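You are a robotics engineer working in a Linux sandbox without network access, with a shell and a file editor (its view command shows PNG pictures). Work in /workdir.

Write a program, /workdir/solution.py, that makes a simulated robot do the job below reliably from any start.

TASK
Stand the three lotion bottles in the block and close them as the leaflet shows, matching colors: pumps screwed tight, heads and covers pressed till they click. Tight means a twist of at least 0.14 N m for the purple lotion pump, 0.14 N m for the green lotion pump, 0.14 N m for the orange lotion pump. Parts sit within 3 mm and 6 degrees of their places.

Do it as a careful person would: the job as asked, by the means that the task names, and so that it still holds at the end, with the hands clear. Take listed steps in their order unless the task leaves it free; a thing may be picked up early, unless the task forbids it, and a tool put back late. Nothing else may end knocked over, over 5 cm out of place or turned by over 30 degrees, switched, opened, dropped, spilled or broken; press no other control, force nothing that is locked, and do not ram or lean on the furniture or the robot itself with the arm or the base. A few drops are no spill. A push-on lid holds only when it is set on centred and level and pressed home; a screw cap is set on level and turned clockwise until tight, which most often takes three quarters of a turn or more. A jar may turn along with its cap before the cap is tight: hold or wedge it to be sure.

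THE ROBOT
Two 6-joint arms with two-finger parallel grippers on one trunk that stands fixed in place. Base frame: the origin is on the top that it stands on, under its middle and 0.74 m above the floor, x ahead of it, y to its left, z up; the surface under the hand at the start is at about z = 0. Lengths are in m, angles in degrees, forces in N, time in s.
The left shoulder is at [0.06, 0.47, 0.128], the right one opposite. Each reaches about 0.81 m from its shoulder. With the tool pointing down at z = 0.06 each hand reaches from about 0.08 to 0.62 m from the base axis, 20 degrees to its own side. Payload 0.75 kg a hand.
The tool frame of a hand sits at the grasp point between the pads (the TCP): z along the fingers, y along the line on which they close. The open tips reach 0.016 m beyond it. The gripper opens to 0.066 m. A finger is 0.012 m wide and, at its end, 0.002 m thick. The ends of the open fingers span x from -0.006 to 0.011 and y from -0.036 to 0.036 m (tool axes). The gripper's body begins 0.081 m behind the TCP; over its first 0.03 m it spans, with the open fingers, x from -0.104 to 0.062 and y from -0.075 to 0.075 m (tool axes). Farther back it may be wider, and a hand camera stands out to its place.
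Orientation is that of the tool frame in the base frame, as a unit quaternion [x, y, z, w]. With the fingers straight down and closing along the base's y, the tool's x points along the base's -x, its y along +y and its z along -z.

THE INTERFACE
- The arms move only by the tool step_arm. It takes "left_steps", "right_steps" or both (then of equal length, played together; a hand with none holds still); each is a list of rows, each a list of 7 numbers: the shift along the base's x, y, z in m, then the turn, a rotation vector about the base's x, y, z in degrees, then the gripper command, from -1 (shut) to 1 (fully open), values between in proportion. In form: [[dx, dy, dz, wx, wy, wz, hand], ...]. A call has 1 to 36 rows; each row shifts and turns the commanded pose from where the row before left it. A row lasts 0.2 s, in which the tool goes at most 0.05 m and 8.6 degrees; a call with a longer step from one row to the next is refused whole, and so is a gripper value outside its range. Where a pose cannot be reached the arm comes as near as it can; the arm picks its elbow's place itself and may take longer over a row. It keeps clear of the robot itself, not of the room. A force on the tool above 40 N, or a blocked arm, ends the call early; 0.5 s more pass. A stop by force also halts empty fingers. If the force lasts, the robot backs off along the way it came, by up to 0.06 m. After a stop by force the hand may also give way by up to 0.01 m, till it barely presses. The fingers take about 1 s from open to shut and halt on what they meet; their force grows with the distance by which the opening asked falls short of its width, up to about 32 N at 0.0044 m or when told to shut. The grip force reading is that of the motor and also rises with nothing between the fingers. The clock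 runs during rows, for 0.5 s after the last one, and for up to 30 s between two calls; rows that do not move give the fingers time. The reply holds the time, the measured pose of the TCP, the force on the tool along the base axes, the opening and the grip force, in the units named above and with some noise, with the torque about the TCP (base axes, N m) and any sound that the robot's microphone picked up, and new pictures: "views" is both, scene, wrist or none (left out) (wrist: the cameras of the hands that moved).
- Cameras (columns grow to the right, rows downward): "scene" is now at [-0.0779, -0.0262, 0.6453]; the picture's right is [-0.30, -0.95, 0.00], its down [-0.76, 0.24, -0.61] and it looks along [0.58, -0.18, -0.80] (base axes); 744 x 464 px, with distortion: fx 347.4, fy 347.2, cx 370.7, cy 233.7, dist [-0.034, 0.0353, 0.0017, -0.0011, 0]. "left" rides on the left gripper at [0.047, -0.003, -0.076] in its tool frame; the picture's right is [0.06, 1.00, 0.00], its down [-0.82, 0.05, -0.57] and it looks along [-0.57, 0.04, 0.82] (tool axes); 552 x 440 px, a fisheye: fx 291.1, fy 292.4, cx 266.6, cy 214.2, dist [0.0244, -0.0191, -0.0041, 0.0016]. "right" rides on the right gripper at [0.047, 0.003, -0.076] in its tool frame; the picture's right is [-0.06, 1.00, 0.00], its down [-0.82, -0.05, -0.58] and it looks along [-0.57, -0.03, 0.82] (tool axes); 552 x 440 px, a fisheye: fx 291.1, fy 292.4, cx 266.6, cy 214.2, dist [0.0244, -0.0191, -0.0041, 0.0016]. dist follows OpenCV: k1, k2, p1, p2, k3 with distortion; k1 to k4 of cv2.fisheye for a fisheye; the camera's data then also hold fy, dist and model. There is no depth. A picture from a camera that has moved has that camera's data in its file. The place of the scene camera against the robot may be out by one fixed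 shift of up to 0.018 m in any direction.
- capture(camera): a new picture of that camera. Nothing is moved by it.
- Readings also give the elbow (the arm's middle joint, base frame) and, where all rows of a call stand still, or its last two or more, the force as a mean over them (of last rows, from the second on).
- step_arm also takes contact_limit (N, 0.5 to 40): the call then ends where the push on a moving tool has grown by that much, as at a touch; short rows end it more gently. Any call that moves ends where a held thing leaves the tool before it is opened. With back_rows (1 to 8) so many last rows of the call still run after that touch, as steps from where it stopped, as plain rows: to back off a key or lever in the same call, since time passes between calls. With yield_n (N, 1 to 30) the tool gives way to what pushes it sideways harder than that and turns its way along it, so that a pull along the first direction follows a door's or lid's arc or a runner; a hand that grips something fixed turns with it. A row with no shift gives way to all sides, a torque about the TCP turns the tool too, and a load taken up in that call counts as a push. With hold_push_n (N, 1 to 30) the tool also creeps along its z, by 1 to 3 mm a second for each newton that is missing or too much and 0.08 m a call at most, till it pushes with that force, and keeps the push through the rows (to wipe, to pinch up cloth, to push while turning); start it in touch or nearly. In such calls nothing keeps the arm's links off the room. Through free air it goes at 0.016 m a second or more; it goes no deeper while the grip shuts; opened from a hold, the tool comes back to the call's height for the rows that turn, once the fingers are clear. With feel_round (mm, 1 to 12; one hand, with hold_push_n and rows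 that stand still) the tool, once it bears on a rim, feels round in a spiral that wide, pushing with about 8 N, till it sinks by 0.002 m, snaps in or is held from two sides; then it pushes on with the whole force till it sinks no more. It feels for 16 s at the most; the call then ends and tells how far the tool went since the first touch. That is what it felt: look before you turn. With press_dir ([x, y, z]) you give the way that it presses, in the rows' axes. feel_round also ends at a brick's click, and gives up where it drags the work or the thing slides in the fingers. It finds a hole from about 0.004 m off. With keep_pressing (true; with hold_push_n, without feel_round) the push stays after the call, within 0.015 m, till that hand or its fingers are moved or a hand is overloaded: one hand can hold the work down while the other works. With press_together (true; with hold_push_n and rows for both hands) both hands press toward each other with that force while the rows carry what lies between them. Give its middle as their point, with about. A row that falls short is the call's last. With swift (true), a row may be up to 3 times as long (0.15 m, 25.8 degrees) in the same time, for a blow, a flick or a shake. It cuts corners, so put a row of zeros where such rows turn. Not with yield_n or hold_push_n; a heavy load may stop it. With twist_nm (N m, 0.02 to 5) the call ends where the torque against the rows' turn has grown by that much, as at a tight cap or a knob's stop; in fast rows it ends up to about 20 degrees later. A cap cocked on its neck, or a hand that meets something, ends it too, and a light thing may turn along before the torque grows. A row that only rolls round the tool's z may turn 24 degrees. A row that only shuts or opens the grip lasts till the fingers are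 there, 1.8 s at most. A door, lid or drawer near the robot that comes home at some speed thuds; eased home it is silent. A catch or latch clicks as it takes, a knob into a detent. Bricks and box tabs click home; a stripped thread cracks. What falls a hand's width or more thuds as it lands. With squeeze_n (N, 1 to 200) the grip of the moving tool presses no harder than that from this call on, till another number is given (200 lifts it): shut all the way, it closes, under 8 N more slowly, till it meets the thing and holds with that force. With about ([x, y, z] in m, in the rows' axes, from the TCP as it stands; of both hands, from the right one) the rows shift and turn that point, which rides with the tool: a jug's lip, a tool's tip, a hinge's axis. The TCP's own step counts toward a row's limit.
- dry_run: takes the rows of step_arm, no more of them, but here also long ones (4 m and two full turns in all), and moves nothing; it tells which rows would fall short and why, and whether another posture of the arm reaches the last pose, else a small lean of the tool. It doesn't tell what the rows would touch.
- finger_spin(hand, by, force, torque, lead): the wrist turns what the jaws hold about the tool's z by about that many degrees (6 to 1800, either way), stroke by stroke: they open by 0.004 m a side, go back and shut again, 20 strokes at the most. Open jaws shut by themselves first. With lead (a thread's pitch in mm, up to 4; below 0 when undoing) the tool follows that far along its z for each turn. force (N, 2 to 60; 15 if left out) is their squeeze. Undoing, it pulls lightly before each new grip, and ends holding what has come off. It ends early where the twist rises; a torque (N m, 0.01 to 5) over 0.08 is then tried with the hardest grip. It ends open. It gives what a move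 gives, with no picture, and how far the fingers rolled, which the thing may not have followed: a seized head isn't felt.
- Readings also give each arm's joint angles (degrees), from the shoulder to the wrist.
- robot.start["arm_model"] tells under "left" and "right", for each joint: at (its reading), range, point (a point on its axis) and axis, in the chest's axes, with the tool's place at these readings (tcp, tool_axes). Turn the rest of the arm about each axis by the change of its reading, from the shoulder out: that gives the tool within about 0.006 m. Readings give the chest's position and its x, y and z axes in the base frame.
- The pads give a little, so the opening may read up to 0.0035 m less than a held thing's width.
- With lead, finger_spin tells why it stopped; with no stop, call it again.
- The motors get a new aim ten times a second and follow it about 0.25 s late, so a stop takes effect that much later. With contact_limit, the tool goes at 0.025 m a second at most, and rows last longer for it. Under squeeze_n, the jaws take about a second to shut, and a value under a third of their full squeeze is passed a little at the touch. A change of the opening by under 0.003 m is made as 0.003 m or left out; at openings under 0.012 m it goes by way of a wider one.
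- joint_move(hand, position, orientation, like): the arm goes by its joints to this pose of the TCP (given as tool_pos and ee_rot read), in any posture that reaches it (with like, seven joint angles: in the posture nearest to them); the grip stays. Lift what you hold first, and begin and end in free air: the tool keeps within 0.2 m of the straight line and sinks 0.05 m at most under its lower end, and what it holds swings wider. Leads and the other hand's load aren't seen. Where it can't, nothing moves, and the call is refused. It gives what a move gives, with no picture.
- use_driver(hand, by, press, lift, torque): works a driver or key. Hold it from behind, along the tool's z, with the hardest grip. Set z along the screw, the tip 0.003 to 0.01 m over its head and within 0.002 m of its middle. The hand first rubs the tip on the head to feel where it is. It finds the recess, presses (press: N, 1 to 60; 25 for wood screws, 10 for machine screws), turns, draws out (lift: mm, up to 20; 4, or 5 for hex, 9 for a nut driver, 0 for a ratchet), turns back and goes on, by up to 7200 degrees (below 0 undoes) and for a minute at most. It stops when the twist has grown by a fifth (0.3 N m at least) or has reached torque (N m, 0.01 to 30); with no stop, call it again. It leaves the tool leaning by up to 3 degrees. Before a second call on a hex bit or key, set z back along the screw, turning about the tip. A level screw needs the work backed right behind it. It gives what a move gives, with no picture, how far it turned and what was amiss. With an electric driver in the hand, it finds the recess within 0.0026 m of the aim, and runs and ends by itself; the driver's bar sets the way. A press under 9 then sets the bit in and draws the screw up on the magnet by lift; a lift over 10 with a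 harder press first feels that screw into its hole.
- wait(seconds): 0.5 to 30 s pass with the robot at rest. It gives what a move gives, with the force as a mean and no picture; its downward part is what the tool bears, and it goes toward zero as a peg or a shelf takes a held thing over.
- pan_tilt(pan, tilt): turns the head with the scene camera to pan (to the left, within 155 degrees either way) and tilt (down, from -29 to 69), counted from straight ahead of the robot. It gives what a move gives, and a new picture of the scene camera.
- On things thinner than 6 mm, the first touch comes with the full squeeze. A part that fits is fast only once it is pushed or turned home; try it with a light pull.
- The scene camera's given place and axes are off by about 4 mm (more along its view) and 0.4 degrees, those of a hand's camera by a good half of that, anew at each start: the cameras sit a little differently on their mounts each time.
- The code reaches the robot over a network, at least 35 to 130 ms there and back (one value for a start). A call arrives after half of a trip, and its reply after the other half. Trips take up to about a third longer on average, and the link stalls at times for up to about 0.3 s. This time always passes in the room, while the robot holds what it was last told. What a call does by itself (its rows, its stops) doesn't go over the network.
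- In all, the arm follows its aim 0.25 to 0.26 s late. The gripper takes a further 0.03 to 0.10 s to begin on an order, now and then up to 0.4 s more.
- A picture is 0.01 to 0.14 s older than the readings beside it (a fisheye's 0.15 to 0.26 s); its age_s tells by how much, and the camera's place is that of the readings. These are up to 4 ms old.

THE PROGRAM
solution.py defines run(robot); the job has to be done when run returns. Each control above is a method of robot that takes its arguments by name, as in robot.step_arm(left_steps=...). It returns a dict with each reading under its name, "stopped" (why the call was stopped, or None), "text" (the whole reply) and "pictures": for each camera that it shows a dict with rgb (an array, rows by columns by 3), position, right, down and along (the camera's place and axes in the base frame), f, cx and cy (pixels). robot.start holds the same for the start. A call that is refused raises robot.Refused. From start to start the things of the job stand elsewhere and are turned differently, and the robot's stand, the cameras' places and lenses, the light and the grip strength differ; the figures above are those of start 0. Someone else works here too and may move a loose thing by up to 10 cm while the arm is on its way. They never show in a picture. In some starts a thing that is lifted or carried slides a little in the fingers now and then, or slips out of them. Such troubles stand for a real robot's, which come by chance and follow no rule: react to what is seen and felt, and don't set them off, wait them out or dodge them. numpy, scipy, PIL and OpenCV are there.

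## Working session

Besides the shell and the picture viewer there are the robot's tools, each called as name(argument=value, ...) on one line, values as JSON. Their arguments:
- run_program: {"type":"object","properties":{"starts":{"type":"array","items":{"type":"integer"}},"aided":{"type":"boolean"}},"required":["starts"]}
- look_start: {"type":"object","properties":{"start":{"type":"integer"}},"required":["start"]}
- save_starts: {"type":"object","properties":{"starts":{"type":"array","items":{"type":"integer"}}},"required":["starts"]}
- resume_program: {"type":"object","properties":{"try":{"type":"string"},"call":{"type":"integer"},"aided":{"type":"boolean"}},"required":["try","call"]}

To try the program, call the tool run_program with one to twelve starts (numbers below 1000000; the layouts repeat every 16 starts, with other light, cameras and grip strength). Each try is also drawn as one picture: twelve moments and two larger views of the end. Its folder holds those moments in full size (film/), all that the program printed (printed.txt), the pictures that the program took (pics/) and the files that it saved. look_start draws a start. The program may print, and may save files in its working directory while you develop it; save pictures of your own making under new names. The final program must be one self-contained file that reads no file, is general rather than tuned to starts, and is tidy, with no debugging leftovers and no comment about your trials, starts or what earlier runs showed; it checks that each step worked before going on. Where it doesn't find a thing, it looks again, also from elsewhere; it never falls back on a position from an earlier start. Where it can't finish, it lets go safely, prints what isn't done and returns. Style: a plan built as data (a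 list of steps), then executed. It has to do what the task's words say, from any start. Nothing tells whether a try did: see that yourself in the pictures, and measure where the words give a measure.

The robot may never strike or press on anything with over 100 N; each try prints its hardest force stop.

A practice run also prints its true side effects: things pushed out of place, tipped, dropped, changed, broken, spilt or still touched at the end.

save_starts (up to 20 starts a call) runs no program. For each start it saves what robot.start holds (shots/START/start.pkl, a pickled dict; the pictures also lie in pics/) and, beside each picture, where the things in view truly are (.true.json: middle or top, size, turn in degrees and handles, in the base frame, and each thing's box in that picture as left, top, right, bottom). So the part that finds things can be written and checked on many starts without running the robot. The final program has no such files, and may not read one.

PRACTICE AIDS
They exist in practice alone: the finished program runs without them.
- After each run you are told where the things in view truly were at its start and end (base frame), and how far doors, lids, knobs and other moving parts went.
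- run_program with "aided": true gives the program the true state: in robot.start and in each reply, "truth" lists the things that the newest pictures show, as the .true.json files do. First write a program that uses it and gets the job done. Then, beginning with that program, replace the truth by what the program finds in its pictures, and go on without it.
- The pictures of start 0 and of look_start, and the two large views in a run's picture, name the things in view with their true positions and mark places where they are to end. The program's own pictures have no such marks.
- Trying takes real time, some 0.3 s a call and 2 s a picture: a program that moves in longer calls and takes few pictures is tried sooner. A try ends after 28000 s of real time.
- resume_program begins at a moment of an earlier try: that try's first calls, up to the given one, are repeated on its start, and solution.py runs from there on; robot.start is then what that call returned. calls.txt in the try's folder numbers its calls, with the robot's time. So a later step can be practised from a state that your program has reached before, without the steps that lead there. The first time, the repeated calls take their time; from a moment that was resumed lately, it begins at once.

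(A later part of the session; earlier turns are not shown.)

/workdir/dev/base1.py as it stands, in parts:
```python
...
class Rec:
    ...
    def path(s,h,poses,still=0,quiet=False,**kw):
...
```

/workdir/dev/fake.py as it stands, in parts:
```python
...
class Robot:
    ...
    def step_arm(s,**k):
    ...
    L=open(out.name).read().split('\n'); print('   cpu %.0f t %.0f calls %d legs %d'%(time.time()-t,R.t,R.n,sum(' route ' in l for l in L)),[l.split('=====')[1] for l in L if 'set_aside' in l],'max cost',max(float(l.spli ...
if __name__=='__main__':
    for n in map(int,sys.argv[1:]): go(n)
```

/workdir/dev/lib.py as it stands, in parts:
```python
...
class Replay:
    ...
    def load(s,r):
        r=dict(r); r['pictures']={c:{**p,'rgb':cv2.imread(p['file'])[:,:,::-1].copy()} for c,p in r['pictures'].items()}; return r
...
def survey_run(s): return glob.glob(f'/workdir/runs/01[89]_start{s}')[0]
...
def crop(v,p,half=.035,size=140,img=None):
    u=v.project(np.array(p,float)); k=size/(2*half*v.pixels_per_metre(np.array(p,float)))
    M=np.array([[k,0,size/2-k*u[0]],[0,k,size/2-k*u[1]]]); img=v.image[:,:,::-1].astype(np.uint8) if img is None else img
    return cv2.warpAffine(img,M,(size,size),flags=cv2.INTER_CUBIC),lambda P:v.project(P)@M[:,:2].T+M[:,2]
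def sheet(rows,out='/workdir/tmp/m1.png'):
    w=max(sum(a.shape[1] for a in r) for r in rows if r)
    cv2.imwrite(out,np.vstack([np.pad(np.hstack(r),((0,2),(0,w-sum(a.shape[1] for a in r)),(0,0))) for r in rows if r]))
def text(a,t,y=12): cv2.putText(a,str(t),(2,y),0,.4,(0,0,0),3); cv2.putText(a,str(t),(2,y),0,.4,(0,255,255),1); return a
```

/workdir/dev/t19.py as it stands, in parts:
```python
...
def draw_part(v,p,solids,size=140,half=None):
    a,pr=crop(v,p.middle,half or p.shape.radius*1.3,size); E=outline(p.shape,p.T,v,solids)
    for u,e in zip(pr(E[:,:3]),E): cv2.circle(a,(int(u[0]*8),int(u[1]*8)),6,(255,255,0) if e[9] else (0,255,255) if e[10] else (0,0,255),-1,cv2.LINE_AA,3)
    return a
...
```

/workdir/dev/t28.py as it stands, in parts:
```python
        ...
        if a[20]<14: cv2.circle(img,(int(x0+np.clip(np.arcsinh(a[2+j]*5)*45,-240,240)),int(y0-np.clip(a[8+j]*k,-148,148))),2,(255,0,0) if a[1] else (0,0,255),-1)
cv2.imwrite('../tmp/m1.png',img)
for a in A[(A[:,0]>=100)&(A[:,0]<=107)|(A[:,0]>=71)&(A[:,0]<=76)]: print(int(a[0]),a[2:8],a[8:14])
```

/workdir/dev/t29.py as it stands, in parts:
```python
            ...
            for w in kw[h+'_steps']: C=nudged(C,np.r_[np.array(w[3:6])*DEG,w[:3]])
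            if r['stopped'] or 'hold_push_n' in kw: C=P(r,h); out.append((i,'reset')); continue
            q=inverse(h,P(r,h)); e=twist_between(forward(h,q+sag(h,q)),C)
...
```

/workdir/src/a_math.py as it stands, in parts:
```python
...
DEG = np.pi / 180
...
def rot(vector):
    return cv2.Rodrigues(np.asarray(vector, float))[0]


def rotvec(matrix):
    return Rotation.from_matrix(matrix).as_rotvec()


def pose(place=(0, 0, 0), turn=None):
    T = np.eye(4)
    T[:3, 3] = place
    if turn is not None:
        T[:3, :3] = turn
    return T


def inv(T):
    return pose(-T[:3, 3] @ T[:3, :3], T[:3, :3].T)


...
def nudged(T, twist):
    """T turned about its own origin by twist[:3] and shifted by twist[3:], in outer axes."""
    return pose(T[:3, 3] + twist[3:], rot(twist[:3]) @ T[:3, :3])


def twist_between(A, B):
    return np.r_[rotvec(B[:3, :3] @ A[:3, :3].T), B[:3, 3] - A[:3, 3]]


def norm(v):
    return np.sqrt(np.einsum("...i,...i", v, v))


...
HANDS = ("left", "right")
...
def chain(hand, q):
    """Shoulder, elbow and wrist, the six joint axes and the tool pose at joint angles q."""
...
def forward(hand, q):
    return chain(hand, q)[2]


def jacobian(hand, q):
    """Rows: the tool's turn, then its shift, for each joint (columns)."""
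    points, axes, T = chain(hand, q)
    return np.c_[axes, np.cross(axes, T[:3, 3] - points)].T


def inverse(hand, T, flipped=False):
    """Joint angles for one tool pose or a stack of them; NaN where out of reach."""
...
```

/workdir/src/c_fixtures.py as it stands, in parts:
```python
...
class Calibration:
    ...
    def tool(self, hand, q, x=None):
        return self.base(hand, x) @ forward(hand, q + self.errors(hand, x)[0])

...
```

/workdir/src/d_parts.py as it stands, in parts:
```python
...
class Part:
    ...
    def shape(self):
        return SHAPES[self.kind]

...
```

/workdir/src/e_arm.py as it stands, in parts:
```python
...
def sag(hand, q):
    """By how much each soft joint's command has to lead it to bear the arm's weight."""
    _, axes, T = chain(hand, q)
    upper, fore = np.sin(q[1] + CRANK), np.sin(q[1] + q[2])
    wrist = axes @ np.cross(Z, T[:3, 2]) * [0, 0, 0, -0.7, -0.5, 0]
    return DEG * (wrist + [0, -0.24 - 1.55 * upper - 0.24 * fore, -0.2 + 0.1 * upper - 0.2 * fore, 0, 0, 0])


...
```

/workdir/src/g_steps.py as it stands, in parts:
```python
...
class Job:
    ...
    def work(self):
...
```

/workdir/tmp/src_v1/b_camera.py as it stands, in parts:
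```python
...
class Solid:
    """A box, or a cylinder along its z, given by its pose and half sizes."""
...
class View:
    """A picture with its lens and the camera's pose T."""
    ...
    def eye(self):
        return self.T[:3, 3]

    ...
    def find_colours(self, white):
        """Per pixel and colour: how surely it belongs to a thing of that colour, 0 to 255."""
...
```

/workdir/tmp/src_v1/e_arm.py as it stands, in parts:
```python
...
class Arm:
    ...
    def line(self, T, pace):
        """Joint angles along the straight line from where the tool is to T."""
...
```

```bash
cd /workdir/dev && cat > t30.py <<'E'
from lib import *
log=pickle.load(open('/workdir/runs/020_start13/log.pkl','rb'))
def P(r,h): return pose(r[h+'_tool_pos'],Rotation.from_quat(r[h+'_ee_rot']).as_matrix())
def show(h,a,b,ref):
    C=P(log[ref][2],h); q=inverse(h,C); C=forward(h,q+sag(h,q))
    for i in range(ref+1,b+1):
        n,kw,r=log[i]
        if h+'_steps' in kw:
            c0=inverse(h,C); q0=q
            for w in kw[h+'_steps']: C=nudged(C,np.r_[np.array(w[3:6])*DEG,w[:3]])
            q=inverse(h,P(r,h)); c=inverse(h,C)
            if i>=a: print(i,'%.1f'%r['time'],len(kw[h+'_steps']),'dc',((c-c0)/DEG)[:5],'dq',((q-q0)/DEG)[:5],'off',((c-q-sag(h,q))/DEG)[:5],np.array(r[h+'_joint angles'])[[0,1,3]],r.get(h+'_mean force'))
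show('right',582,598,581); print(); show('left',251,267,250)
E
python3 t30.py
```

```text
582 1673.4 34 dc [ 47.31  59.94 -61.66  -0.83   0.92] dq [ 46.84  60.03 -62.45  -0.02   2.72] off [ 0.48  1.37  0.69 -0.81 -1.81] [62.  37.6 46.1] [-2.49, -4.68, -1.09]
583 1674.4 2 dc [0. 0. 0. 0. 0.] dq [ 0.01  0.05 -0.08 -0.    0.02] off [ 0.47  1.32  0.77 -0.81 -1.83] [62.  37.6 46.1] [-1.81, -3.72, -0.34]
584 1676.1 5 dc [ 0.17  0.45  4.38  0.02 -4.66] dq [ 0.25  0.52  3.98 -0.05 -4.65] off [ 0.39  1.25  1.16 -0.74 -1.84] [62.3 38.1 50.2] [0.55, 1.07, 2.09]
585 1678.2 8 dc [-0.1  -2.08  5.22  0.05 -4.91] dq [ 0.06 -0.35  6.08  0.01 -5.47] off [ 0.24 -0.49  0.3  -0.71 -1.28] [62.3 37.8 56.1] [3.47, 6.45, 0.42]
586 1679.5 3 dc [-0.35  1.74 -1.07  0.    0.64] dq [-0.2  -0.03 -0.59  0.28  0.22] off [ 0.09  1.28 -0.18 -0.98 -0.86] [62.2 37.8 55.6] [-2.29, -4.27, -1.6]
587 1680.7 3 dc [-0.    0.3   0.74 -0.28  0.02] dq [ 0.    0.04 -0.01 -0.45  0.17] off [ 0.09  1.54  0.57 -0.81 -1.01] [62.1 37.8 55.6] [0.17, 0.31, 0.87]
588 1681.9 3 dc [-0.    0.1   0.15  0.29 -0.66] dq [-0.03  0.32 -0.08  0.09  0.16] off [ 0.12  1.33  0.8  -0.61 -1.83] [62.1 38.1 55.6] [-1.81, -3.29, -0.19]
589 1683.1 3 dc [ 0.27 -1.85  0.96  0.12 -0.86] dq [ 0.01 -0.08  0.53  0.28 -0.83] off [ 0.38 -0.45  1.23 -0.77 -1.86] [62.1 38.1 56. ] [1.36, 2.53, -0.5]
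590 1684.7 3 dc [0. 0. 0. 0. 0.] dq [-0.02  0.01 -0.09  0.11  0.13] off [ 0.4  -0.45  1.32 -0.88 -1.99] [62.1 38.  55.9] [-0.11, -0.95, -0.59]
591 1692.0 34 dc [-1.02 -0.76  1.23  1.33 -0.88] dq [-0.28 -0.96  2.18 -0.61 -1.51] off [-0.34 -0.27  0.37  1.06 -1.35] [61.8 37.  58.1] [3.45, 6.31, 1.17]
592 1693.4 3 dc [0. 0. 0. 0. 0.] dq [ 0.06 -0.05  0.19 -0.02 -0.23] off [-0.4  -0.21  0.18  1.09 -1.12] [61.8 37.  58.3] [3.65, 6.05, 0.71]
593 1701.0 35 dc [ 1.01  0.35 -1.16 -1.44  0.67] dq [ 0.32  0.81 -1.73  0.28  0.94] off [ 0.29 -0.66  0.74 -0.63 -1.39] [62.2 37.8 56.7] [3.51, 6.46, 0.24]
594 1702.2 3 dc [ 0.   -0.02 -0.99  0.12  1.08] dq [ 0.05 -0.32 -0.06  0.07  0.52] off [ 0.24 -0.36 -0.19 -0.58 -0.84] [62.2 37.4 56.7] [1.32, 1.8, -1.45]
595 1703.3 3 dc [-0.27  2.   -0.45  0.    0.22] dq [-0.17 -0.12 -0.03  0.11  0.17] off [ 0.14  1.76 -0.61 -0.69 -0.8 ] [62.1 37.4 56.4] [-1.1, -2.12, -0.71]
596 1704.5 3 dc [ 0.29  2.26 -0.72  0.01  0.2 ] dq [ 0.05  1.54 -1.08  0.09  0.56] off [ 0.38  2.51 -0.25 -0.78 -1.17] [62.1 38.9 55.5] [-3.33, -7.68, 3.15]
597 1705.8 3 dc [ 0.05 -2.66  1.54 -0.23 -1.1 ] dq [ 0.1  -0.39  0.71 -0.24 -0.65] off [ 0.33  0.23  0.58 -0.76 -1.62] [62.2 38.6 56. ] [2.77, 5.51, 4.2]
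598 1707.8 7 dc [ 0.05  1.76 -8.16  0.03  8.1 ] dq [ 0.07  0.52 -7.91  0.05  7.9 ] off [ 0.31  1.48  0.34 -0.79 -1.43] [62.3 39.1 48.2] [-3.34, -6.83, -1.83]

251 724.9 25 dc [-13.71   0.5    1.51  15.59  -2.17] dq [-13.08  -0.83  -0.25  14.66  -0.62] off [-0.63  1.32  1.76  0.76 -1.53] [54.2 24.8 68. ] [0.37, -0.66, 1.45]
252 725.9 2 dc [0. 0. 0. 0. 0.] dq [ 0.04 -0.05  0.13 -0.11 -0.09] off [-0.67  1.36  1.62  0.87 -1.44] [54.2 24.8 68. ] [0.32, -0.5, 1.34]
253 727.6 5 dc [-0.27  0.28  3.13  0.03 -3.85] dq [-0.28  0.19  3.44  0.03 -3.87] off [-0.66  1.45  1.31  0.87 -1.42] [54.  25.  71.6] [0.76, -0.91, 1.51]
254 729.8 8 dc [-0.01  0.96  3.64 -0.01 -4.27] dq [-0.11  0.83  4.08 -0.13 -4.22] off [-0.56  1.6   0.87  0.99 -1.48] [53.8 25.7 75.8] [-0.09, -0.01, 1.18]
255 730.9 3 dc [ 0.29  0.09 -0.    0.   -0.42] dq [ 0.09  0.14  0.07 -0.   -0.09] off [-0.36  1.55  0.8   1.   -1.8 ] [53.9 25.9 75.8] [-1.34, 2.14, 0.73]
256 732.1 3 dc [ 0.    0.    0.    0.   -0.34] dq [ 0.04  0.07  0.04 -0.08 -0.8 ] off [-0.4   1.48  0.76  1.09 -1.34] [54.  25.9 75.9] [0.27, -1.06, 1.28]
257 733.3 3 dc [-0.01 -1.75  0.07  0.27  0.82] dq [ 0.02 -0.14  0.17  0.21  0.55] off [-0.43 -0.13  0.66  1.14 -1.07] [54.  25.9 75.9] [1.72, -1.93, -1.05]
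258 734.5 3 dc [-0.25 -0.02 -0.84  0.02 -0.58] dq [ 0.07 -0.08 -0.7  -0.08 -0.03] off [-0.75 -0.07  0.53  1.24 -1.61] [54.  25.9 75. ] [-0.71, 1.03, -1.65]
259 736.3 3 dc [0. 0. 0. 0. 0.] dq [-0.07  0.13 -0.32  0.23  0.21] off [-0.68 -0.19  0.84  1.01 -1.82] [54.  25.8 75. ] [-0.16, -0.34, -0.62]
260 743.6 34 dc [ 0.99 -0.86  3.2  -1.33 -2.65] dq [ 0.28 -0.8   1.85  0.54 -1.63] off [ 0.02 -0.27  2.19 -0.87 -2.83] [54.3 24.9 77. ] [0.62, -2.69, 3.52]
261 745.4 3 dc [0. 0. 0. 0. 0.] dq [-0.   -0.09  0.08 -0.    0.01] off [ 0.03 -0.18  2.11 -0.87 -2.84] [54.3 24.9 76.9] [-1.25, 1.99, -0.77]
262 753.0 35 dc [-0.93  0.5  -0.2   0.7   0.11] dq [-1.19  0.05  1.26 -1.95 -1.11] off [ 0.29  0.27  0.65  1.81 -1.62] [53.  25.  78.1] [2.56, 5.05, 0.33]
263 754.2 3 dc [ 0.72  2.41 -2.6   1.29  2.32] dq [-0.01  1.11 -1.99  0.4   2.38] off [ 1.03  1.58  0.03  2.7  -1.68] [53.1 26.2 76.1] [-1.03, 14.7, -0.57]
264 755.4 3 dc [ 0.75 -1.82 -0.09  0.81 -0.81] dq [ 0.16 -0.08  0.04  0.15 -0.41] off [ 1.61 -0.15 -0.1   3.36 -2.07] [53.2 26.1 76.2] [5.38, 12.24, 1.86]
265 756.6 3 dc [ 0.59 -0.09 -0.23  0.72  0.54] dq [ 0.09 -0.1   0.13  0.12 -0.02] off [ 2.12 -0.14 -0.46  3.96 -1.51] [53.3 26.  76.1] [5.59, 16.71, -4.3]
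266 757.7 3 dc [ 0.5   0.06 -0.98  0.58  0.09] dq [ 2.88 -0.04 -1.26  3.28 -0.42] off [-0.25 -0.04 -0.18  1.22 -0.99] [56.2 26.  75. ] [-0.21, 5.32, -1.81]
267 759.9 8 dc [-0.42 -1.43 -5.36 -0.06  7.35] dq [-0.12 -1.22 -5.33  0.28  6.78] off [-0.55 -0.28 -0.2   0.87 -0.42] [56.1 24.8 69.6] [-0.4, 0.48, -2.89]
```

```bash
cd /workdir/dev && cat > t31.py <<'E'
from lib import *
from scipy.optimize import least_squares
log=pickle.load(open('/workdir/runs/020_start13/log.pkl','rb'))
def P(r,h): return pose(r[h+'_tool_pos'],Rotation.from_quat(r[h+'_ee_rot']).as_matrix())
def span(h,a,b):
    C=P(log[a][2],h); q=inverse(h,C); C=forward(h,q+sag(h,q)); D=[]
    for i in range(a+1,b):
        n,kw,r=log[i]
        if h+'_steps' in kw and 'refused' not in r:
            if r['stopped'] or 'hold_push_n' in kw: break
            for w in kw[h+'_steps']: C=nudged(C,np.r_[np.array(w[3:6])*DEG,w[:3]])
            if h+'_mean force' in r: q=inverse(h,P(r,h)); D.append((i,C,q,np.array(r[h+'_mean force']),np.array(r[h+'_torque']),np.array(r[h+'_force'])))
    return D
if __name__=='__main__':
  for h,a,b in (('left',382,958),('right',200,1117)):
    D=span(h,a,b); print(h,len(D))
    C=np.array([d[1] for d in D]); q=np.array([d[2] for d in D]); F=np.array([d[3] for d in D]); Tq=np.array([d[4] for d in D])
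    J=np.array([jacobian(h,x) for x in q]); S=np.array([sag(h,x) for x in q])
    tf=np.einsum('nij,ni->nj',J[:,3:],F); tt=np.einsum('nij,ni->nj',J[:,:3],Tq)
    def off(d):
        C2=C.copy(); C2[:,:3,3]+=d[:3]*1e-3; C2[:,:3,:3]=C[:,:3,:3]@rot(d[3:]*DEG); return (inverse(h,C2)-q-S)/DEG
    def res(d,show=False):
        o=off(d); R=[]
        for j in range(6):
            A=np.c_[tf[:,j],tt[:,j]]; w=np.ones(len(A))
            k=np.linalg.lstsq(A,o[:,j],rcond=None)[0]; R.append(o[:,j]-A@k)
            if show: print(j,'k',k,'sd off %.2f res %.2f mean %.2f'%(o[:,j].std(),R[-1].std(),R[-1].mean()))
        return np.array(R).ravel()
    d=least_squares(res,np.zeros(6),loss='soft_l1',f_scale=.2).x; print(d); R=res(d,True).reshape(6,-1).T
    E=np.einsum('nij,nj->ni',J,R*DEG); print('cartesian sd',E[:,3:].std(0)*1e3,E[:,:3].std(0)/DEG)
    pickle.dump((off(d),q,F,Tq,J,R,[x[0] for x in D]),open(f'../tmp/off_{h}.pkl','wb'))
E
python3 t31.py
```

```text
left 264
[-0.47 -0.69 -3.15 -0.36 -0.24 -0.04]
0 k [-0.48 -0.8 ] sd off 0.23 res 0.21 mean 0.03
1 k [0.69 2.26] sd off 0.85 res 0.80 mean -0.06
2 k [-0.25  0.13] sd off 0.46 res 0.33 mean 0.00
3 k [-0.44 -1.01] sd off 0.14 res 0.13 mean 0.01
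4 k [-0.05 -1.76] sd off 0.32 res 0.25 mean -0.00
5 k [-0.  -3.9] sd off 0.32 res 0.30 mean 0.00
cartesian sd [1.25 1.29 5.72] [0.65 0.56 0.24]
right 391
[-3.11 -0.69  6.75  0.48 -0.32 -0.18]
0 k [-0.34  0.03] sd off 0.25 res 0.24 mean 0.03
1 k [0.68 1.7 ] sd off 0.90 res 0.85 mean -0.07
2 k [-0.26 -0.28] sd off 0.51 res 0.40 mean 0.03
3 k [ 0.25 -0.64] sd off 0.28 res 0.28 mean 0.06
4 k [-0.   -1.54] sd off 0.41 res 0.37 mean 0.01
5 k [ 0.  -2.9] sd off 0.37 res 0.36 mean 0.01
cartesian sd [1.33 1.34 6.25] [0.69 0.57 0.24]
```

```bash
cd /workdir/dev && cat > t32.py <<'E'
from lib import *
for h in HANDS:
    o,q,F,Tq,J,R,I=pickle.load(open(f'../tmp/off_{h}.pkl','rb'))
    good=np.array([True]*len(o))
    def tryit(name,M,Yv):
        A=(M*o[:,None,:]).reshape(-1,6); y=Yv.ravel(); w=np.ones(len(y))
        for _ in range(10):
            k=np.linalg.lstsq(A*w[:,None],y*w,rcond=None)[0]; r=y-A@k; w=1/np.sqrt(1+(r/(2*np.median(abs(r))))**2)
        print(h,name,'K',k,'mad y',np.median(abs(Yv),0),'mad r',np.median(abs(r.reshape(-1,3)),0))
    JT=J.transpose(0,2,1)
    M=np.linalg.inv(JT); tryit('full F',M[:,3:],F); tryit('full T',M[:,:3],Tq)
    tryit('pinv F',np.linalg.pinv(JT[:,:,3:]),F)
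    for L in (.03,.1,.3):
      for lam in (0,.03,.1):
        W=np.diag([L]*3+[1]*3); A=JT@W; M=W@np.linalg.solve(A.transpose(0,2,1)@A+(lam*L)**2*np.eye(6),A.transpose(0,2,1))
        if lam: tryit(f'damp {L} {lam} F',M[:,3:],F)
E
python3 t32.py
```

```text
left full F K [-0.26 -0.95 -0.74  4.67  0.45  0.08] mad y [2.55 2.96 1.49] mad r [0.73 0.82 0.76]
left full T K [-0.03 -0.03  0.08 -0.07 -0.24 -0.01] mad y [0.09 0.07 0.02] mad r [0.05 0.04 0.02]
left pinv F K [-0.36 -0.45 -3.42 -0.17 -1.83  0.  ] mad y [2.55 2.96 1.49] mad r [0.78 1.01 1.04]
left damp 0.03 0.03 F K [-0.26 -0.95 -0.75  4.59  0.45  0.08] mad y [2.55 2.96 1.49] mad r [0.73 0.82 0.76]
left damp 0.03 0.1 F K [-0.26 -0.96 -0.77  3.71  0.46  0.09] mad y [2.55 2.96 1.49] mad r [0.74 0.84 0.77]
left damp 0.1 0.03 F K [-0.26 -0.95 -0.75  4.59  0.45  0.08] mad y [2.55 2.96 1.49] mad r [0.73 0.82 0.76]
left damp 0.1 0.1 F K [-0.26 -0.96 -0.78  3.69  0.46  0.09] mad y [2.55 2.96 1.49] mad r [0.73 0.85 0.76]
left damp 0.3 0.03 F K [-0.26 -0.95 -0.75  4.57  0.45  0.08] mad y [2.55 2.96 1.49] mad r [0.73 0.82 0.76]
left damp 0.3 0.1 F K [-0.25 -0.98 -0.83  3.53  0.45  0.08] mad y [2.55 2.96 1.49] mad r [0.73 0.83 0.78]
right full F K [-0.05 -0.97 -0.29 -0.17  0.22 -0.04] mad y [2.42 3.09 1.28] mad r [0.75 0.88 1.07]
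right full T K [ 0.01 -0.04  0.11  0.01 -0.18 -0.01] mad y [0.09 0.06 0.02] mad r [0.06 0.04 0.02]
right pinv F K [-0.34 -0.51 -2.95 -0.6  -1.44 -0.  ] mad y [2.42 3.09 1.28] mad r [0.87 1.11 1.07]
right damp 0.03 0.03 F K [-0.05 -0.97 -0.29 -0.18  0.22 -0.04] mad y [2.42 3.09 1.28] mad r [0.76 0.88 1.07]
right damp 0.03 0.1 F K [-0.06 -0.98 -0.32 -0.22  0.23 -0.03] mad y [2.42 3.09 1.28] mad r [0.75 0.88 1.09]
right damp 0.1 0.03 F K [-0.05 -0.97 -0.29 -0.18  0.22 -0.04] mad y [2.42 3.09 1.28] mad r [0.76 0.88 1.07]
right damp 0.1 0.1 F K [-0.06 -0.98 -0.32 -0.22  0.23 -0.03] mad y [2.42 3.09 1.28] mad r [0.75 0.87 1.09]
right damp 0.3 0.03 F K [-0.05 -0.97 -0.3  -0.18  0.22 -0.04] mad y [2.42 3.09 1.28] mad r [0.76 0.88 1.08]
right damp 0.3 0.1 F K [-0.07 -0.99 -0.37 -0.23  0.24 -0.03] mad y [2.42 3.09 1.28] mad r [0.74 0.89 1.09]
```

```bash
cd /workdir/dev && cat > t33.py <<'E'
from t31 import *
img=np.full((600,1500,3),255,np.uint8)
for h,a,b in (('left',382,958),('right',200,1117)):
    D=span(h,a,b); print(h,len(D))
    C=np.array([d[1] for d in D]); q=np.array([d[2] for d in D]); F=np.array([d[3] for d in D]); Tq=np.array([d[4] for d in D])
    J=np.array([jacobian(h,x) for x in q]); S=np.array([sag(h,x) for x in q])
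    tf=[]; 
    for x,f in zip(q,F):
        p,ax,T=chain(h,x); tf.append(np.cross(ax,p[3]-p)@f)
    tf=np.array(tf); tt=np.einsum('nij,ni->nj',J[:,:3],Tq)
    def off(d):
        C2=C.copy(); C2[:,:3,3]+=d[:3]*1e-3; C2[:,:3,:3]=C[:,:3,:3]@rot(d[3:]*DEG); return (inverse(h,C2)-q-S)/DEG
    def res(d,show=False):
        o=off(d); R=[]
        for j in range(6):
            A=np.c_[tf[:,j],tt[:,j]]
            k=np.linalg.lstsq(A,o[:,j],rcond=None)[0]; R.append(o[:,j]-A@k)
            if show: print(j,'k',k,'sd off %.2f res %.2f mean %.2f'%(o[:,j].std(),R[-1].std(),R[-1].mean()))
        return np.array(R).ravel()
    d=least_squares(res,np.zeros(6),loss='soft_l1',f_scale=.2).x; print(d); R=res(d,True).reshape(6,-1).T
    E=np.einsum('nij,nj->ni',J,R*DEG); print('cartesian sd',E[:,3:].std(0)*1e3,E[:,:3].std(0)/DEG)
    o=off(d)
    for j in range(6):
        x0=(j%3)*500+250; y0=(j//3)*300+150; v=tf[:,j] if j<3 else tt[:,j]; k=200/np.percentile(abs(v),98); cv2.line(img,(x0-240,y0),(x0+240,y0),(0,0,0)); cv2.line(img,(x0,y0-140),(x0,y0+140),(0,0,0))
        for a,b in zip(v,o[:,j]): cv2.circle(img,(int(x0+np.clip(a*k,-240,240)),int(y0-np.clip(b*90,-148,148))),2,(255,0,0) if h=='left' else (0,0,255),-1)
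cv2.imwrite('../tmp/m1.png',img)
E
python3 t33.py
```

```text
left 264
[-0.54 -0.27 -2.89 -0.33 -0.2  -0.07]
0 k [-0.88 -1.13] sd off 0.23 res 0.21 mean 0.01
1 k [-1.17 -1.21] sd off 0.86 res 0.33 mean 0.08
2 k [-0.65 -0.25] sd off 0.47 res 0.32 mean 0.06
3 k [ 0.   -1.36] sd off 0.15 res 0.14 mean 0.01
4 k [ 0.   -1.68] sd off 0.32 res 0.25 mean 0.03
5 k [ 0.   -3.65] sd off 0.31 res 0.30 mean 0.00
cartesian sd [1.13 1.09 1.98] [0.26 0.21 0.23]
right 391
[-3.1  -1.04  6.95  0.45 -0.29 -0.15]
0 k [-0.59 -0.53] sd off 0.25 res 0.25 mean 0.02
1 k [-1.17 -0.92] sd off 0.91 res 0.41 mean 0.04
2 k [-0.72 -0.66] sd off 0.51 res 0.39 mean 0.07
3 k [ 0.   -0.83] sd off 0.28 res 0.28 mean 0.06
4 k [ 0.   -1.52] sd off 0.41 res 0.37 mean 0.03
5 k [ 0.   -2.65] sd off 0.37 res 0.36 mean 0.01
cartesian sd [1.23 1.25 2.75] [0.38 0.33 0.25]
```

View /workdir/tmp/m1.png

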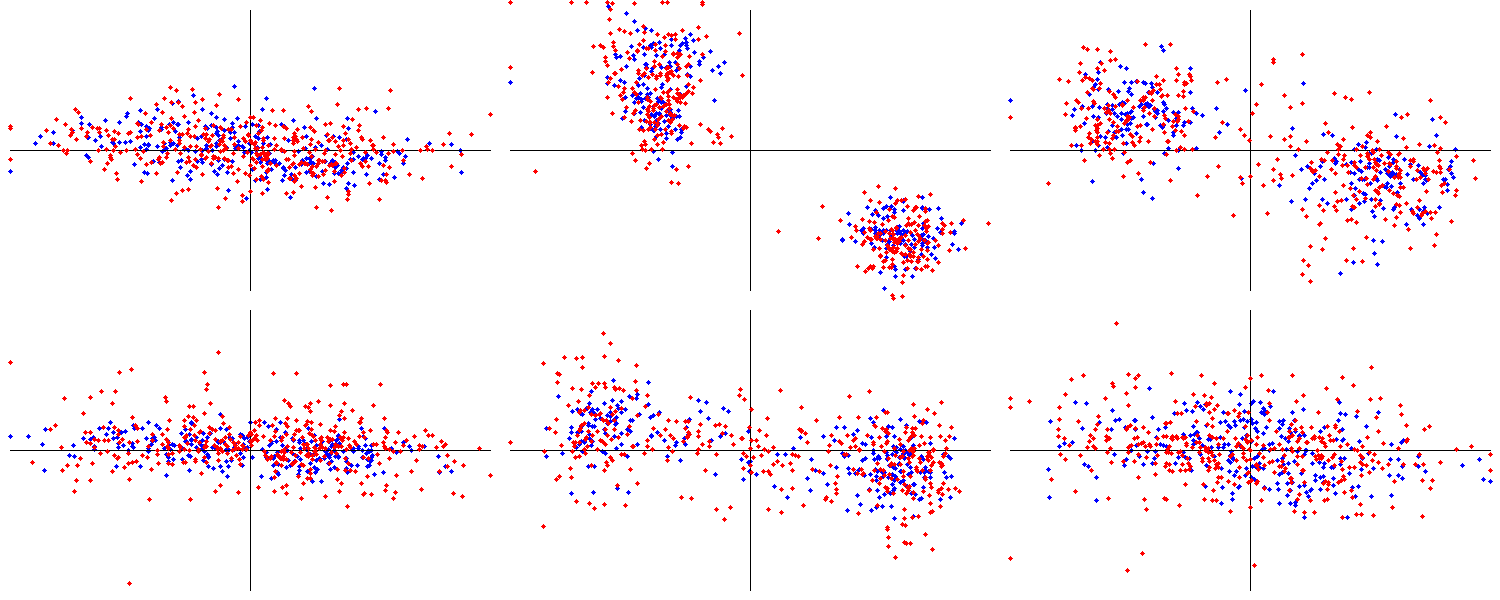

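```bash
cd /workdir/dev && cat > t34.py <<'E'
from lib import *
from scipy.optimize import least_squares
def P(r,h): return pose(r[h+'_tool_pos'],Rotation.from_quat(r[h+'_ee_rot']).as_matrix())
def tau(h,q,r):
    p,ax,T=chain(h,q); return np.cross(ax,p[3]-p)@r[h+'_mean force'],ax@r[h+'_torque']
def pairs(run):
    log=pickle.load(open(f'/workdir/runs/{run}/log.pkl','rb')); out=[]
    for h in HANDS:
        last=None
        for i in range(1,len(log)):
            n,kw,r=log[i]
            if h+'_steps' not in kw or 'refused' in r: continue
            q=inverse(h,P(r,h)); ok=h+'_mean force' in r and not r['stopped'] and 'hold_push_n' not in kw
            if last is not None and ok:
                D=np.eye(4); 
                for w in kw[h+'_steps']: D=nudged(D,np.r_[np.array(w[3:6])*DEG,w[:3]])
                out.append((h,i,last[0],last[1],q,tau(h,q,r),D,len(kw[h+'_steps'])))
            last=(q,tau(h,q,r)) if ok else None
    return out
if __name__=='__main__':
    D=pairs(sys.argv[1] if len(sys.argv)>1 else '020_start13'); print(len(D))
    def res(x,cart=False):
        R=[]
        for h,i,q0,t0,q1,t1,M,n in D:
            ld=lambda t:-(t[0]*np.r_[x[:3],0,0,0]+t[1]*x[3:9])*DEG
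            C=forward(h,q0+sag(h,q0)+ld(t0)); C=pose(C[:3,3]+M[:3,3],M[:3,:3]@C[:3,:3])
            C1=forward(h,q1+sag(h,q1)+ld(t1)); e=twist_between(C,C1)
            R.append(np.r_[e[3:]*1e3,e[:3]/DEG*2] if cart else (inverse(h,C)-inverse(h,C1))/DEG)
        return np.array(R)
    x=least_squares(lambda x:res(x,1).ravel(),np.r_[.4,1.2,.7,.4,1.2,.7,1.5,1.5,1.5],loss='soft_l1',f_scale=1,max_nfev=12).x; print(x)
    n=np.array([d[-1] for d in D]); R=res(x); Rc=res(x,1)
    for a,b in ((0,4),(4,12),(12,40)):
        m=(n>=a)&(n<b); print(a,b,m.sum(),'joint mad',np.median(abs(R[m]),0)*1.48,'cart',np.median(abs(Rc[m]),0)*1.48,'p95',np.percentile(abs(Rc[m]),95,0))
E
time python3 t34.py
```

```text
965
[0.44 1.04 0.49 0.01 1.05 0.32 0.72 1.59 1.1 ]
0 4 494 joint mad [0.06 0.14 0.09 0.04 0.09 0.06] cart [0.35 0.36 1.1  0.29 0.24 0.16] p95 [1.33 1.16 3.68 1.05 0.8  0.42]
4 12 217 joint mad [0.25 0.35 0.37 0.2  0.38 0.25] cart [1.43 1.4  2.27 0.52 0.5  0.56] p95 [2.9  2.85 3.99 1.21 1.11 1.04]
12 40 254 joint mad [0.31 0.43 0.53 0.26 0.48 0.46] cart [1.49 1.45 2.36 0.68 0.61 0.57] p95 [2.79 2.92 6.63 1.61 1.39 1.2 ]
real	0m18.270s
user	0m18.608s
sys	0m0.089s
```

```bash
cd /workdir/dev && cat > t35.py <<'E'
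from t34 import *
D=pairs('020_start13'); x=np.array([.4,1.15,.6,.4,1.15,.6,1,1.5,1.])
R=[];S=[]
for h,i,q0,t0,q1,t1,M,n in D:
    ld=lambda t:-(t[0]*np.r_[x[:3],0,0,0]+t[1]*x[3:9])*DEG
    C=forward(h,q0+sag(h,q0)+ld(t0)); C=pose(C[:3,3]+M[:3,3],M[:3,:3]@C[:3,:3])
    C1=forward(h,q1+sag(h,q1)+ld(t1)); e=twist_between(C,C1); R.append(np.r_[e[3:]*1e3,e[:3]/DEG]); S.append((norm(M[:3,3])*1e3,norm(rotvec(M[:3,:3]))/DEG,n,i,h=='left'))
R=np.array(R);S=np.array(S)
for a,b in ((0,.01),(.01,2),(2,5),(5,10),(10,20),(20,40),(40,100),(100,1000)):
  for n0,n1 in ((0,4),(4,40)):
    m=(S[:,0]>=a)&(S[:,0]<b)&(S[:,2]>=n0)&(S[:,2]<n1)
    if m.sum()>2: print(a,b,'rows',n0,m.sum(),np.median(abs(R[m]),0)*1.48)
# correlation between successive long moves
for h in (0,1):
    k=np.nonzero((S[:,4]==h)&(S[:,0]>15)&(S[:,2]>3))[0]; print('lag1',[round(np.corrcoef(R[k[:-1],j],R[k[1:],j])[0,1],2) for j in range(6)])
E
python3 t35.py
```

```text
0 0.01 rows 0 432 [0.32 0.34 1.14 0.15 0.12 0.07]
0.01 2 rows 0 3 [1.46 0.29 2.69 0.62 0.42 0.45]
2 5 rows 0 23 [0.87 0.72 1.37 0.29 0.15 0.19]
2 5 rows 4 5 [0.59 0.87 4.21 0.64 0.2  0.1 ]
5 10 rows 0 17 [1.5  1.12 1.19 0.24 0.21 0.25]
5 10 rows 4 14 [0.99 0.84 4.66 0.56 0.3  0.35]
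10 20 rows 0 18 [1.72 1.29 2.75 0.35 0.32 0.16]
10 20 rows 4 17 [1.18 1.26 2.47 0.4  0.5  0.33]
20 40 rows 4 25 [0.87 1.6  1.97 0.25 0.27 0.32]
40 100 rows 4 94 [1.53 1.21 1.95 0.49 0.31 0.46]
100 1000 rows 4 316 [1.37 1.44 2.21 0.28 0.25 0.26]
lag1 [np.float64(-0.45), np.float64(-0.34), np.float64(-0.13), np.float64(-0.1), np.float64(-0.06), np.float64(-0.22)]
lag1 [np.float64(-0.43), np.float64(-0.26), np.float64(-0.06), np.float64(-0.1), np.float64(-0.09), np.float64(-0.26)]
```

```bash
cd /workdir && cat mkexp.sh; cat > solution.py <<'E'
import numpy as np
def run(robot):
    def go(rows):
        r = robot.step_arm(left_steps=[[*w, 0, 0, 0, 1] for w in rows] + [[0, 0, 0, 0, 0, 0, 1]] * 2)
        return np.array(r["left_tool_pos"])
    p = go([[0, 0.02, 0]] * 3)
    rad = np.r_[p[:2] - [0.06, 0.47], 0]; rad /= np.linalg.norm(rad); tan = np.cross([0, 0, 1], rad)
    c = [0.0]
    def test(name, rows, n=16, alternate=True):
        out = []
        for k in range(n):
            s = (-1) ** (k // 2) if alternate else 1
            c[0] += s * sum(rows)
            q = go([list(s * w * 1e-3 * tan) for w in rows])
            out.append((q - p) @ tan * 1e3 - c[0])
        o = np.array(out)
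        print(name, "sd %.2f" % np.sqrt(np.mean([o[k::4].var(ddof=1) for k in range(4)])), np.round(o, 1).tolist())
    test("10x1", [10]); test("1x10", [1] * 10); test("10+tail", [10, 0.05, 0.05]); test("3", [3]); test("1", [1], 16, False); test("-.5", [-0.5], 16, False); test("-.1", [-0.1], 12, False)
E
```

```text
#!/bin/bash
# mkexp.sh NAME [RUN CALL]
cat src/a_math.py src/e_arm.py exp/common.py exp/$1.py > solution.py
if [ -n "$2" ]; then python3 - $2 $3 >> solution.py <<'PY'
import sys,pickle
S=pickle.load(open('/workdir/runs/'+sys.argv[1]+'/snap.pkl','rb')) 
print('from numpy import array\nRESUME=',repr(S[int(sys.argv[2])]))
PY
fi
```

run_program(starts=[13], aided=true)

```text
start 13: the program ran to its end; ended at 164 s after 109 calls; force stops 0; side effects: none; picture: runs/021_start13/film.png
truly, at the start (base frame, m): capping block middle [0.316, 0.075, 0.027], turned -89.0 degrees; purple lotion bottle middle [0.433, 0.201, 0.053], turned 82.0 degrees; green lotion bottle middle [0.226, 0.248, 0.053], turned 79.0 degrees; orange lotion bottle middle [0.337, 0.264, 0.053], turned -160.0 degrees; purple lotion pump middle [0.168, -0.184, 0.025], turned -129.0 degrees; purple pump head middle [0.23, 0.074, 0.019], turned 78.0 degrees; purple pump cover middle [0.448, -0.219, 0.027], turned 76.0 degrees; green lotion pump middle [0.407, 0.057, 0.025], turned -169.0 degrees; green pump head middle [0.179, 0.324, 0.019], turned -148.0 degrees; green pump cover middle [0.311, -0.227, 0.028], turned -104.0 degrees; orange lotion pump middle [0.336, -0.11, 0.066], turned -90.0 degrees; orange pump head middle [0.195, -0.017, 0.019], turned 73.0 degrees; orange pump cover middle [0.176, -0.294, 0.018], turned 4.0 degrees; pump rack middle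 [0.336, -0.11, 0.043], turned -90.0 degrees; white prep board middle [0.326, 0.09, 0.005], turned -90.0 degrees; capping leaflet middle [0.593, 0.09, 0.133], turned -90.0 degrees
truly, at the end (base frame, m): capping block middle [0.316, 0.075, 0.027], turned -89.0 degrees; purple lotion bottle middle [0.433, 0.201, 0.053], turned 82.0 degrees; green lotion bottle middle [0.226, 0.248, 0.053], turned 79.0 degrees; orange lotion bottle middle [0.337, 0.264, 0.053], turned -160.0 degrees; purple lotion pump middle [0.168, -0.184, 0.025], turned -129.0 degrees; purple pump head middle [0.23, 0.074, 0.019], turned 78.0 degrees; purple pump cover middle [0.448, -0.219, 0.027], turned 76.0 degrees; green lotion pump middle [0.407, 0.057, 0.025], turned -169.0 degrees; green pump head middle [0.179, 0.324, 0.019], turned -148.0 degrees; green pump cover middle [0.311, -0.227, 0.028], turned -104.0 degrees; orange lotion pump middle [0.336, -0.11, 0.066], turned -90.0 degrees; orange pump head middle [0.195, -0.017, 0.019], turned 73.0 degrees; orange pump cover middle [0.176, -0.294, 0.018], turned 4.0 degrees; pump rack middle [0.336, -0.11, 0.043], turned -90.0 degrees; white prep board middle [0.326, 0.09, 0.005], turned -90.0 degrees; capping leaflet middle [0.593, 0.09, 0.133], turned -90.0 degrees
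10x1 sd 1.00 [-0.1, -0.4, 3.3, 2.9, 1.2, 1.4, 2.9, 1.9, 1.1, 1.5, 3.3, 3.9, 2.6, 2.3, 3.9, 4.6]
1x10 sd 0.58 [1.6, 3.0, 3.3, 3.7, 0.7, 2.1, 4.5, 3.5, 2.3, 2.9, 4.4, 4.4, 1.5, 1.9, 4.1, 3.1]
10+tail sd 0.70 [1.0, 1.0, 2.6, 3.5, 0.6, 0.7, 1.3, 2.6, -0.3, 0.8, 3.1, 4.8, 1.4, 0.9, 2.5, 3.1]
3 sd 0.60 [0.9, 0.8, 3.7, 2.5, 0.8, 1.8, 3.7, 4.2, 1.4, 1.9, 3.6, 4.2, 2.1, 2.3, 4.2, 3.7]
1 sd 0.44 [2.7, 2.9, 2.6, 2.9, 1.9, 1.9, 2.1, 2.2, 2.5, 3.1, 2.2, 2.9, 2.8, 2.8, 2.6, 3.5]
-.5 sd 0.41 [4.0, 4.5, 5.0, 4.3, 4.4, 4.5, 4.5, 4.9, 4.0, 4.5, 3.6, 4.0, 4.5, 4.3, 4.1, 3.7]
-.1 sd 0.20 [3.8, 3.8, 3.8, 3.9, 3.9, 3.6, 3.7, 3.8, 3.9, 4.0, 3.5, 3.2]
```

```bash
cd /workdir/dev && cat > t36.py <<'E'
from t34 import *
for s in range(16):
    run=os.path.basename(survey_run(s)); D=pairs(run); out=[]
    for hand in HANDS:
        T=np.array([d[5][0]+d[5][1] for d in D if d[0]==hand and d[-1]>5]); out.append(np.median(abs(T),0)[[0,1,2,4]] if len(T) else None)
    def res(x):
        R=[]
        for h,i,q0,t0,q1,t1,M,n in D:
            ld=lambda t:-((t[0]+t[1])*np.r_[.4,x[0],x[1],1,x[2],1])*DEG
            C=forward(h,q0+sag(h,q0)+ld(t0)); C=pose(C[:3,3]+M[:3,3],M[:3,:3]@C[:3,:3])
            C1=forward(h,q1+sag(h,q1)+ld(t1)); e=twist_between(C,C1); R.append(np.r_[e[3:]*1e3,e[:3]/DEG*2])
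        return np.array(R).ravel()
    o=least_squares(res,[1.1,.6,1.5],loss='soft_l1',max_nfev=10); print(s,len(D),out,o.x,res(o.x).reshape(-1,6).std(0)[:3])
E
python3 t36.py
```

```text
0 32 [array([0.04, 0.6 , 0.53, 0.1 ]), array([0.09, 0.63, 0.57, 0.11])] [1.02 0.43 1.48] [1.06 1.04 1.46]
1 32 [array([0.1 , 0.73, 0.46, 0.13]), array([0.06, 0.67, 0.55, 0.11])] [0.88 0.15 0.99] [1.36 1.14 1.65]
2 32 [array([0.07, 0.68, 0.49, 0.1 ]), array([0.09, 0.81, 0.53, 0.11])] [1.02 0.33 1.08] [1.05 0.84 1.37]
3 32 [array([0.05, 0.78, 0.41, 0.14]), array([0.1 , 0.86, 0.61, 0.12])] [1.03 0.34 1.46] [1.14 0.84 1.24]
4 32 [array([0.05, 0.69, 0.51, 0.07]), array([0.06, 0.85, 0.47, 0.11])] [0.99 0.26 1.12] [1.09 0.78 1.32]
5 32 [array([0.05, 0.72, 0.6 , 0.1 ]), array([0.08, 0.71, 0.55, 0.1 ])] [1.02 0.36 0.51] [1.19 0.81 1.42]
6 32 [array([0.09, 0.72, 0.59, 0.1 ]), array([0.08, 0.68, 0.5 , 0.12])] [1.09 0.32 1.29] [1.11 0.86 1.39]
7 32 [array([0.07, 0.69, 0.59, 0.13]), array([0.05, 0.74, 0.54, 0.11])] [1.07 0.27 0.96] [0.88 0.94 1.2 ]
8 32 [array([0.07, 0.71, 0.45, 0.12]), array([0.13, 0.84, 0.53, 0.09])] [1.2  0.42 1.59] [1.31 0.87 1.54]
9 32 [array([0.04, 0.77, 0.48, 0.08]), array([0.12, 0.72, 0.44, 0.1 ])] [1.19 0.52 1.37] [0.96 0.85 1.48]
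10 32 [array([0.11, 0.62, 0.62, 0.08]), array([0.07, 0.68, 0.63, 0.11])] [0.92 0.36 1.39] [1.36 0.87 1.43]
11 32 [array([0.12, 0.71, 0.5 , 0.12]), array([0.11, 0.7 , 0.53, 0.11])] [0.86 0.45 1.72] [1.27 0.93 1.68]
12 32 [array([0.07, 0.62, 0.56, 0.07]), array([0.08, 0.69, 0.61, 0.1 ])] [0.98 0.3  1.21] [1.43 1.23 1.2 ]
13 31 [array([0.05, 0.7 , 0.51, 0.11]), array([0.07, 0.61, 0.49, 0.12])] [0.89 0.4  1.27] [1.12 0.86 1.13]
14 32 [array([0.04, 0.77, 0.6 , 0.1 ]), array([0.06, 0.72, 0.42, 0.09])] [1.13 0.63 1.22] [1.11 1.19 1.14]
15 32 [array([0.08, 0.71, 0.57, 0.11]), array([0.08, 0.69, 0.42, 0.11])] [1.   0.08 0.99] [1.17 0.99 1.3 ]
```

```bash
cd /workdir && rm -rf tmp/src_v2 && cp -r src tmp/src_v2 && cd dev && cat > cases.py <<'E'
"""replays a run with its own solution.py and stores every call of fit made by the job"""
import sys,os,pickle,glob,io,cv2,numpy as np
run=sys.argv[1]
code=open(f'/workdir/runs/{run}/solution.py').read().split('# ---- dev only')[0]
from lib import Replay,End
exec(compile(code,'sol','exec'),globals())
R=Replay(sys.argv[1]); cases=[]; views={}
_init=View.__init__
def init(s,c,p,q=None): _init(s,c,p,q); s.picture={k:v for k,v in p.items() if k!='rgb'}
View.__init__=init
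S=lambda l:[(s.T,s.half,s.round) for s in l]
def V(v):
    views[v.picture['file']]=dict(camera=v.camera,picture=v.picture,q=v.q,usable=np.packbits(v.usable),white=v.white,screens=S(v.screens)); return (v.picture['file'],v.T)
_fit=fit; last={}
def fit(part,T,vs,solids,prior,*a):
    r=_fit(part,T,vs,solids,prior,*a); f=sys._getframe(1).f_code.co_name
    if f in('refit','check_hold','confirm'):
        cases.append(dict(call=R.i,what=f,colour=part.colour,kind=part.kind,T=T,views=[V(v) for v in vs],solids=S(solids),prior=prior,result=r,held=job.hold and (job.hold.part.colour,job.hold.part.kind),parts=[(p.colour,p.kind,p.T) for p in job.parts.values()],tool=vs and vs[0].q is not None and job.calibration.tool(vs[0].camera,vs[0].q),truth=dict(R.truth)))
    return r
job=Job(R)
try: job.work()
except End as e: print(e)
pickle.dump((cases,views),open(f'/workdir/tmp/cases_{sys.argv[1]}.pkl','wb')); print(len(cases),len(views))
E
time python3 cases.py 020_start13 | tail -3
```

```text
Looking again: the green pump was not found.
Not done: purple pump, green pump, orange pump, purple head, orange head, purple cover, green cover, orange cover.
237 397
real	4m56.380s
user	5m21.146s
sys	0m0.852s
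```

```bash
cd /workdir/dev && cat > caselib.py <<'E'
from lib import *
from t19 import draw_part
US=lambda l:[Solid(*s) for s in l]
def load_cases(run):
    cases,raw=pickle.load(open(f'/workdir/tmp/cases_{run}.pkl','rb'))
    def view(f,T):
        d=raw[f]; v=View(d['camera'],{**d['picture'],'rgb':cv2.imread(f)[:,:,::-1].copy()},d['q']); v.T=T
        v.usable=np.unpackbits(d['usable'])[:v.usable.size].reshape(v.usable.shape).astype(bool); v.screens=US(d['screens']); v.find_colours(d['white']); return v
    return cases,view
E
cat > t37.py <<'E'
from caselib import *
cases,view=load_cases('020_start13'); rows=[[]]; seen=set()
for c in cases:
    if c['what']=='confirm' or (c['call'],c['kind']) in seen: continue
    if c['call'] not in map(int,sys.argv[1:]): continue
    seen.add((c['call'],c['kind'])); v=view(*c['views'][0]); p=Part(c['colour'],c['kind'],c['T'])
    raw=crop(v,p.middle,max(p.shape.radius*.7,.025) if p.kind!='pump' else .035,250)[0]
    a=draw_part(v,p,US(c['solids']),250,max(p.shape.radius*.7,.025) if p.kind!='pump' else .035); text(a,f"{c['call']} {p} {c['result'][1]:.2f}")
    if len(rows[-1])>=6: rows.append([])
    rows[-1]+=[raw,a]
sheet(rows)
E
python3 t37.py 204 389 230 890 951 953 955 962 971 973
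```

```text
(no output)
```

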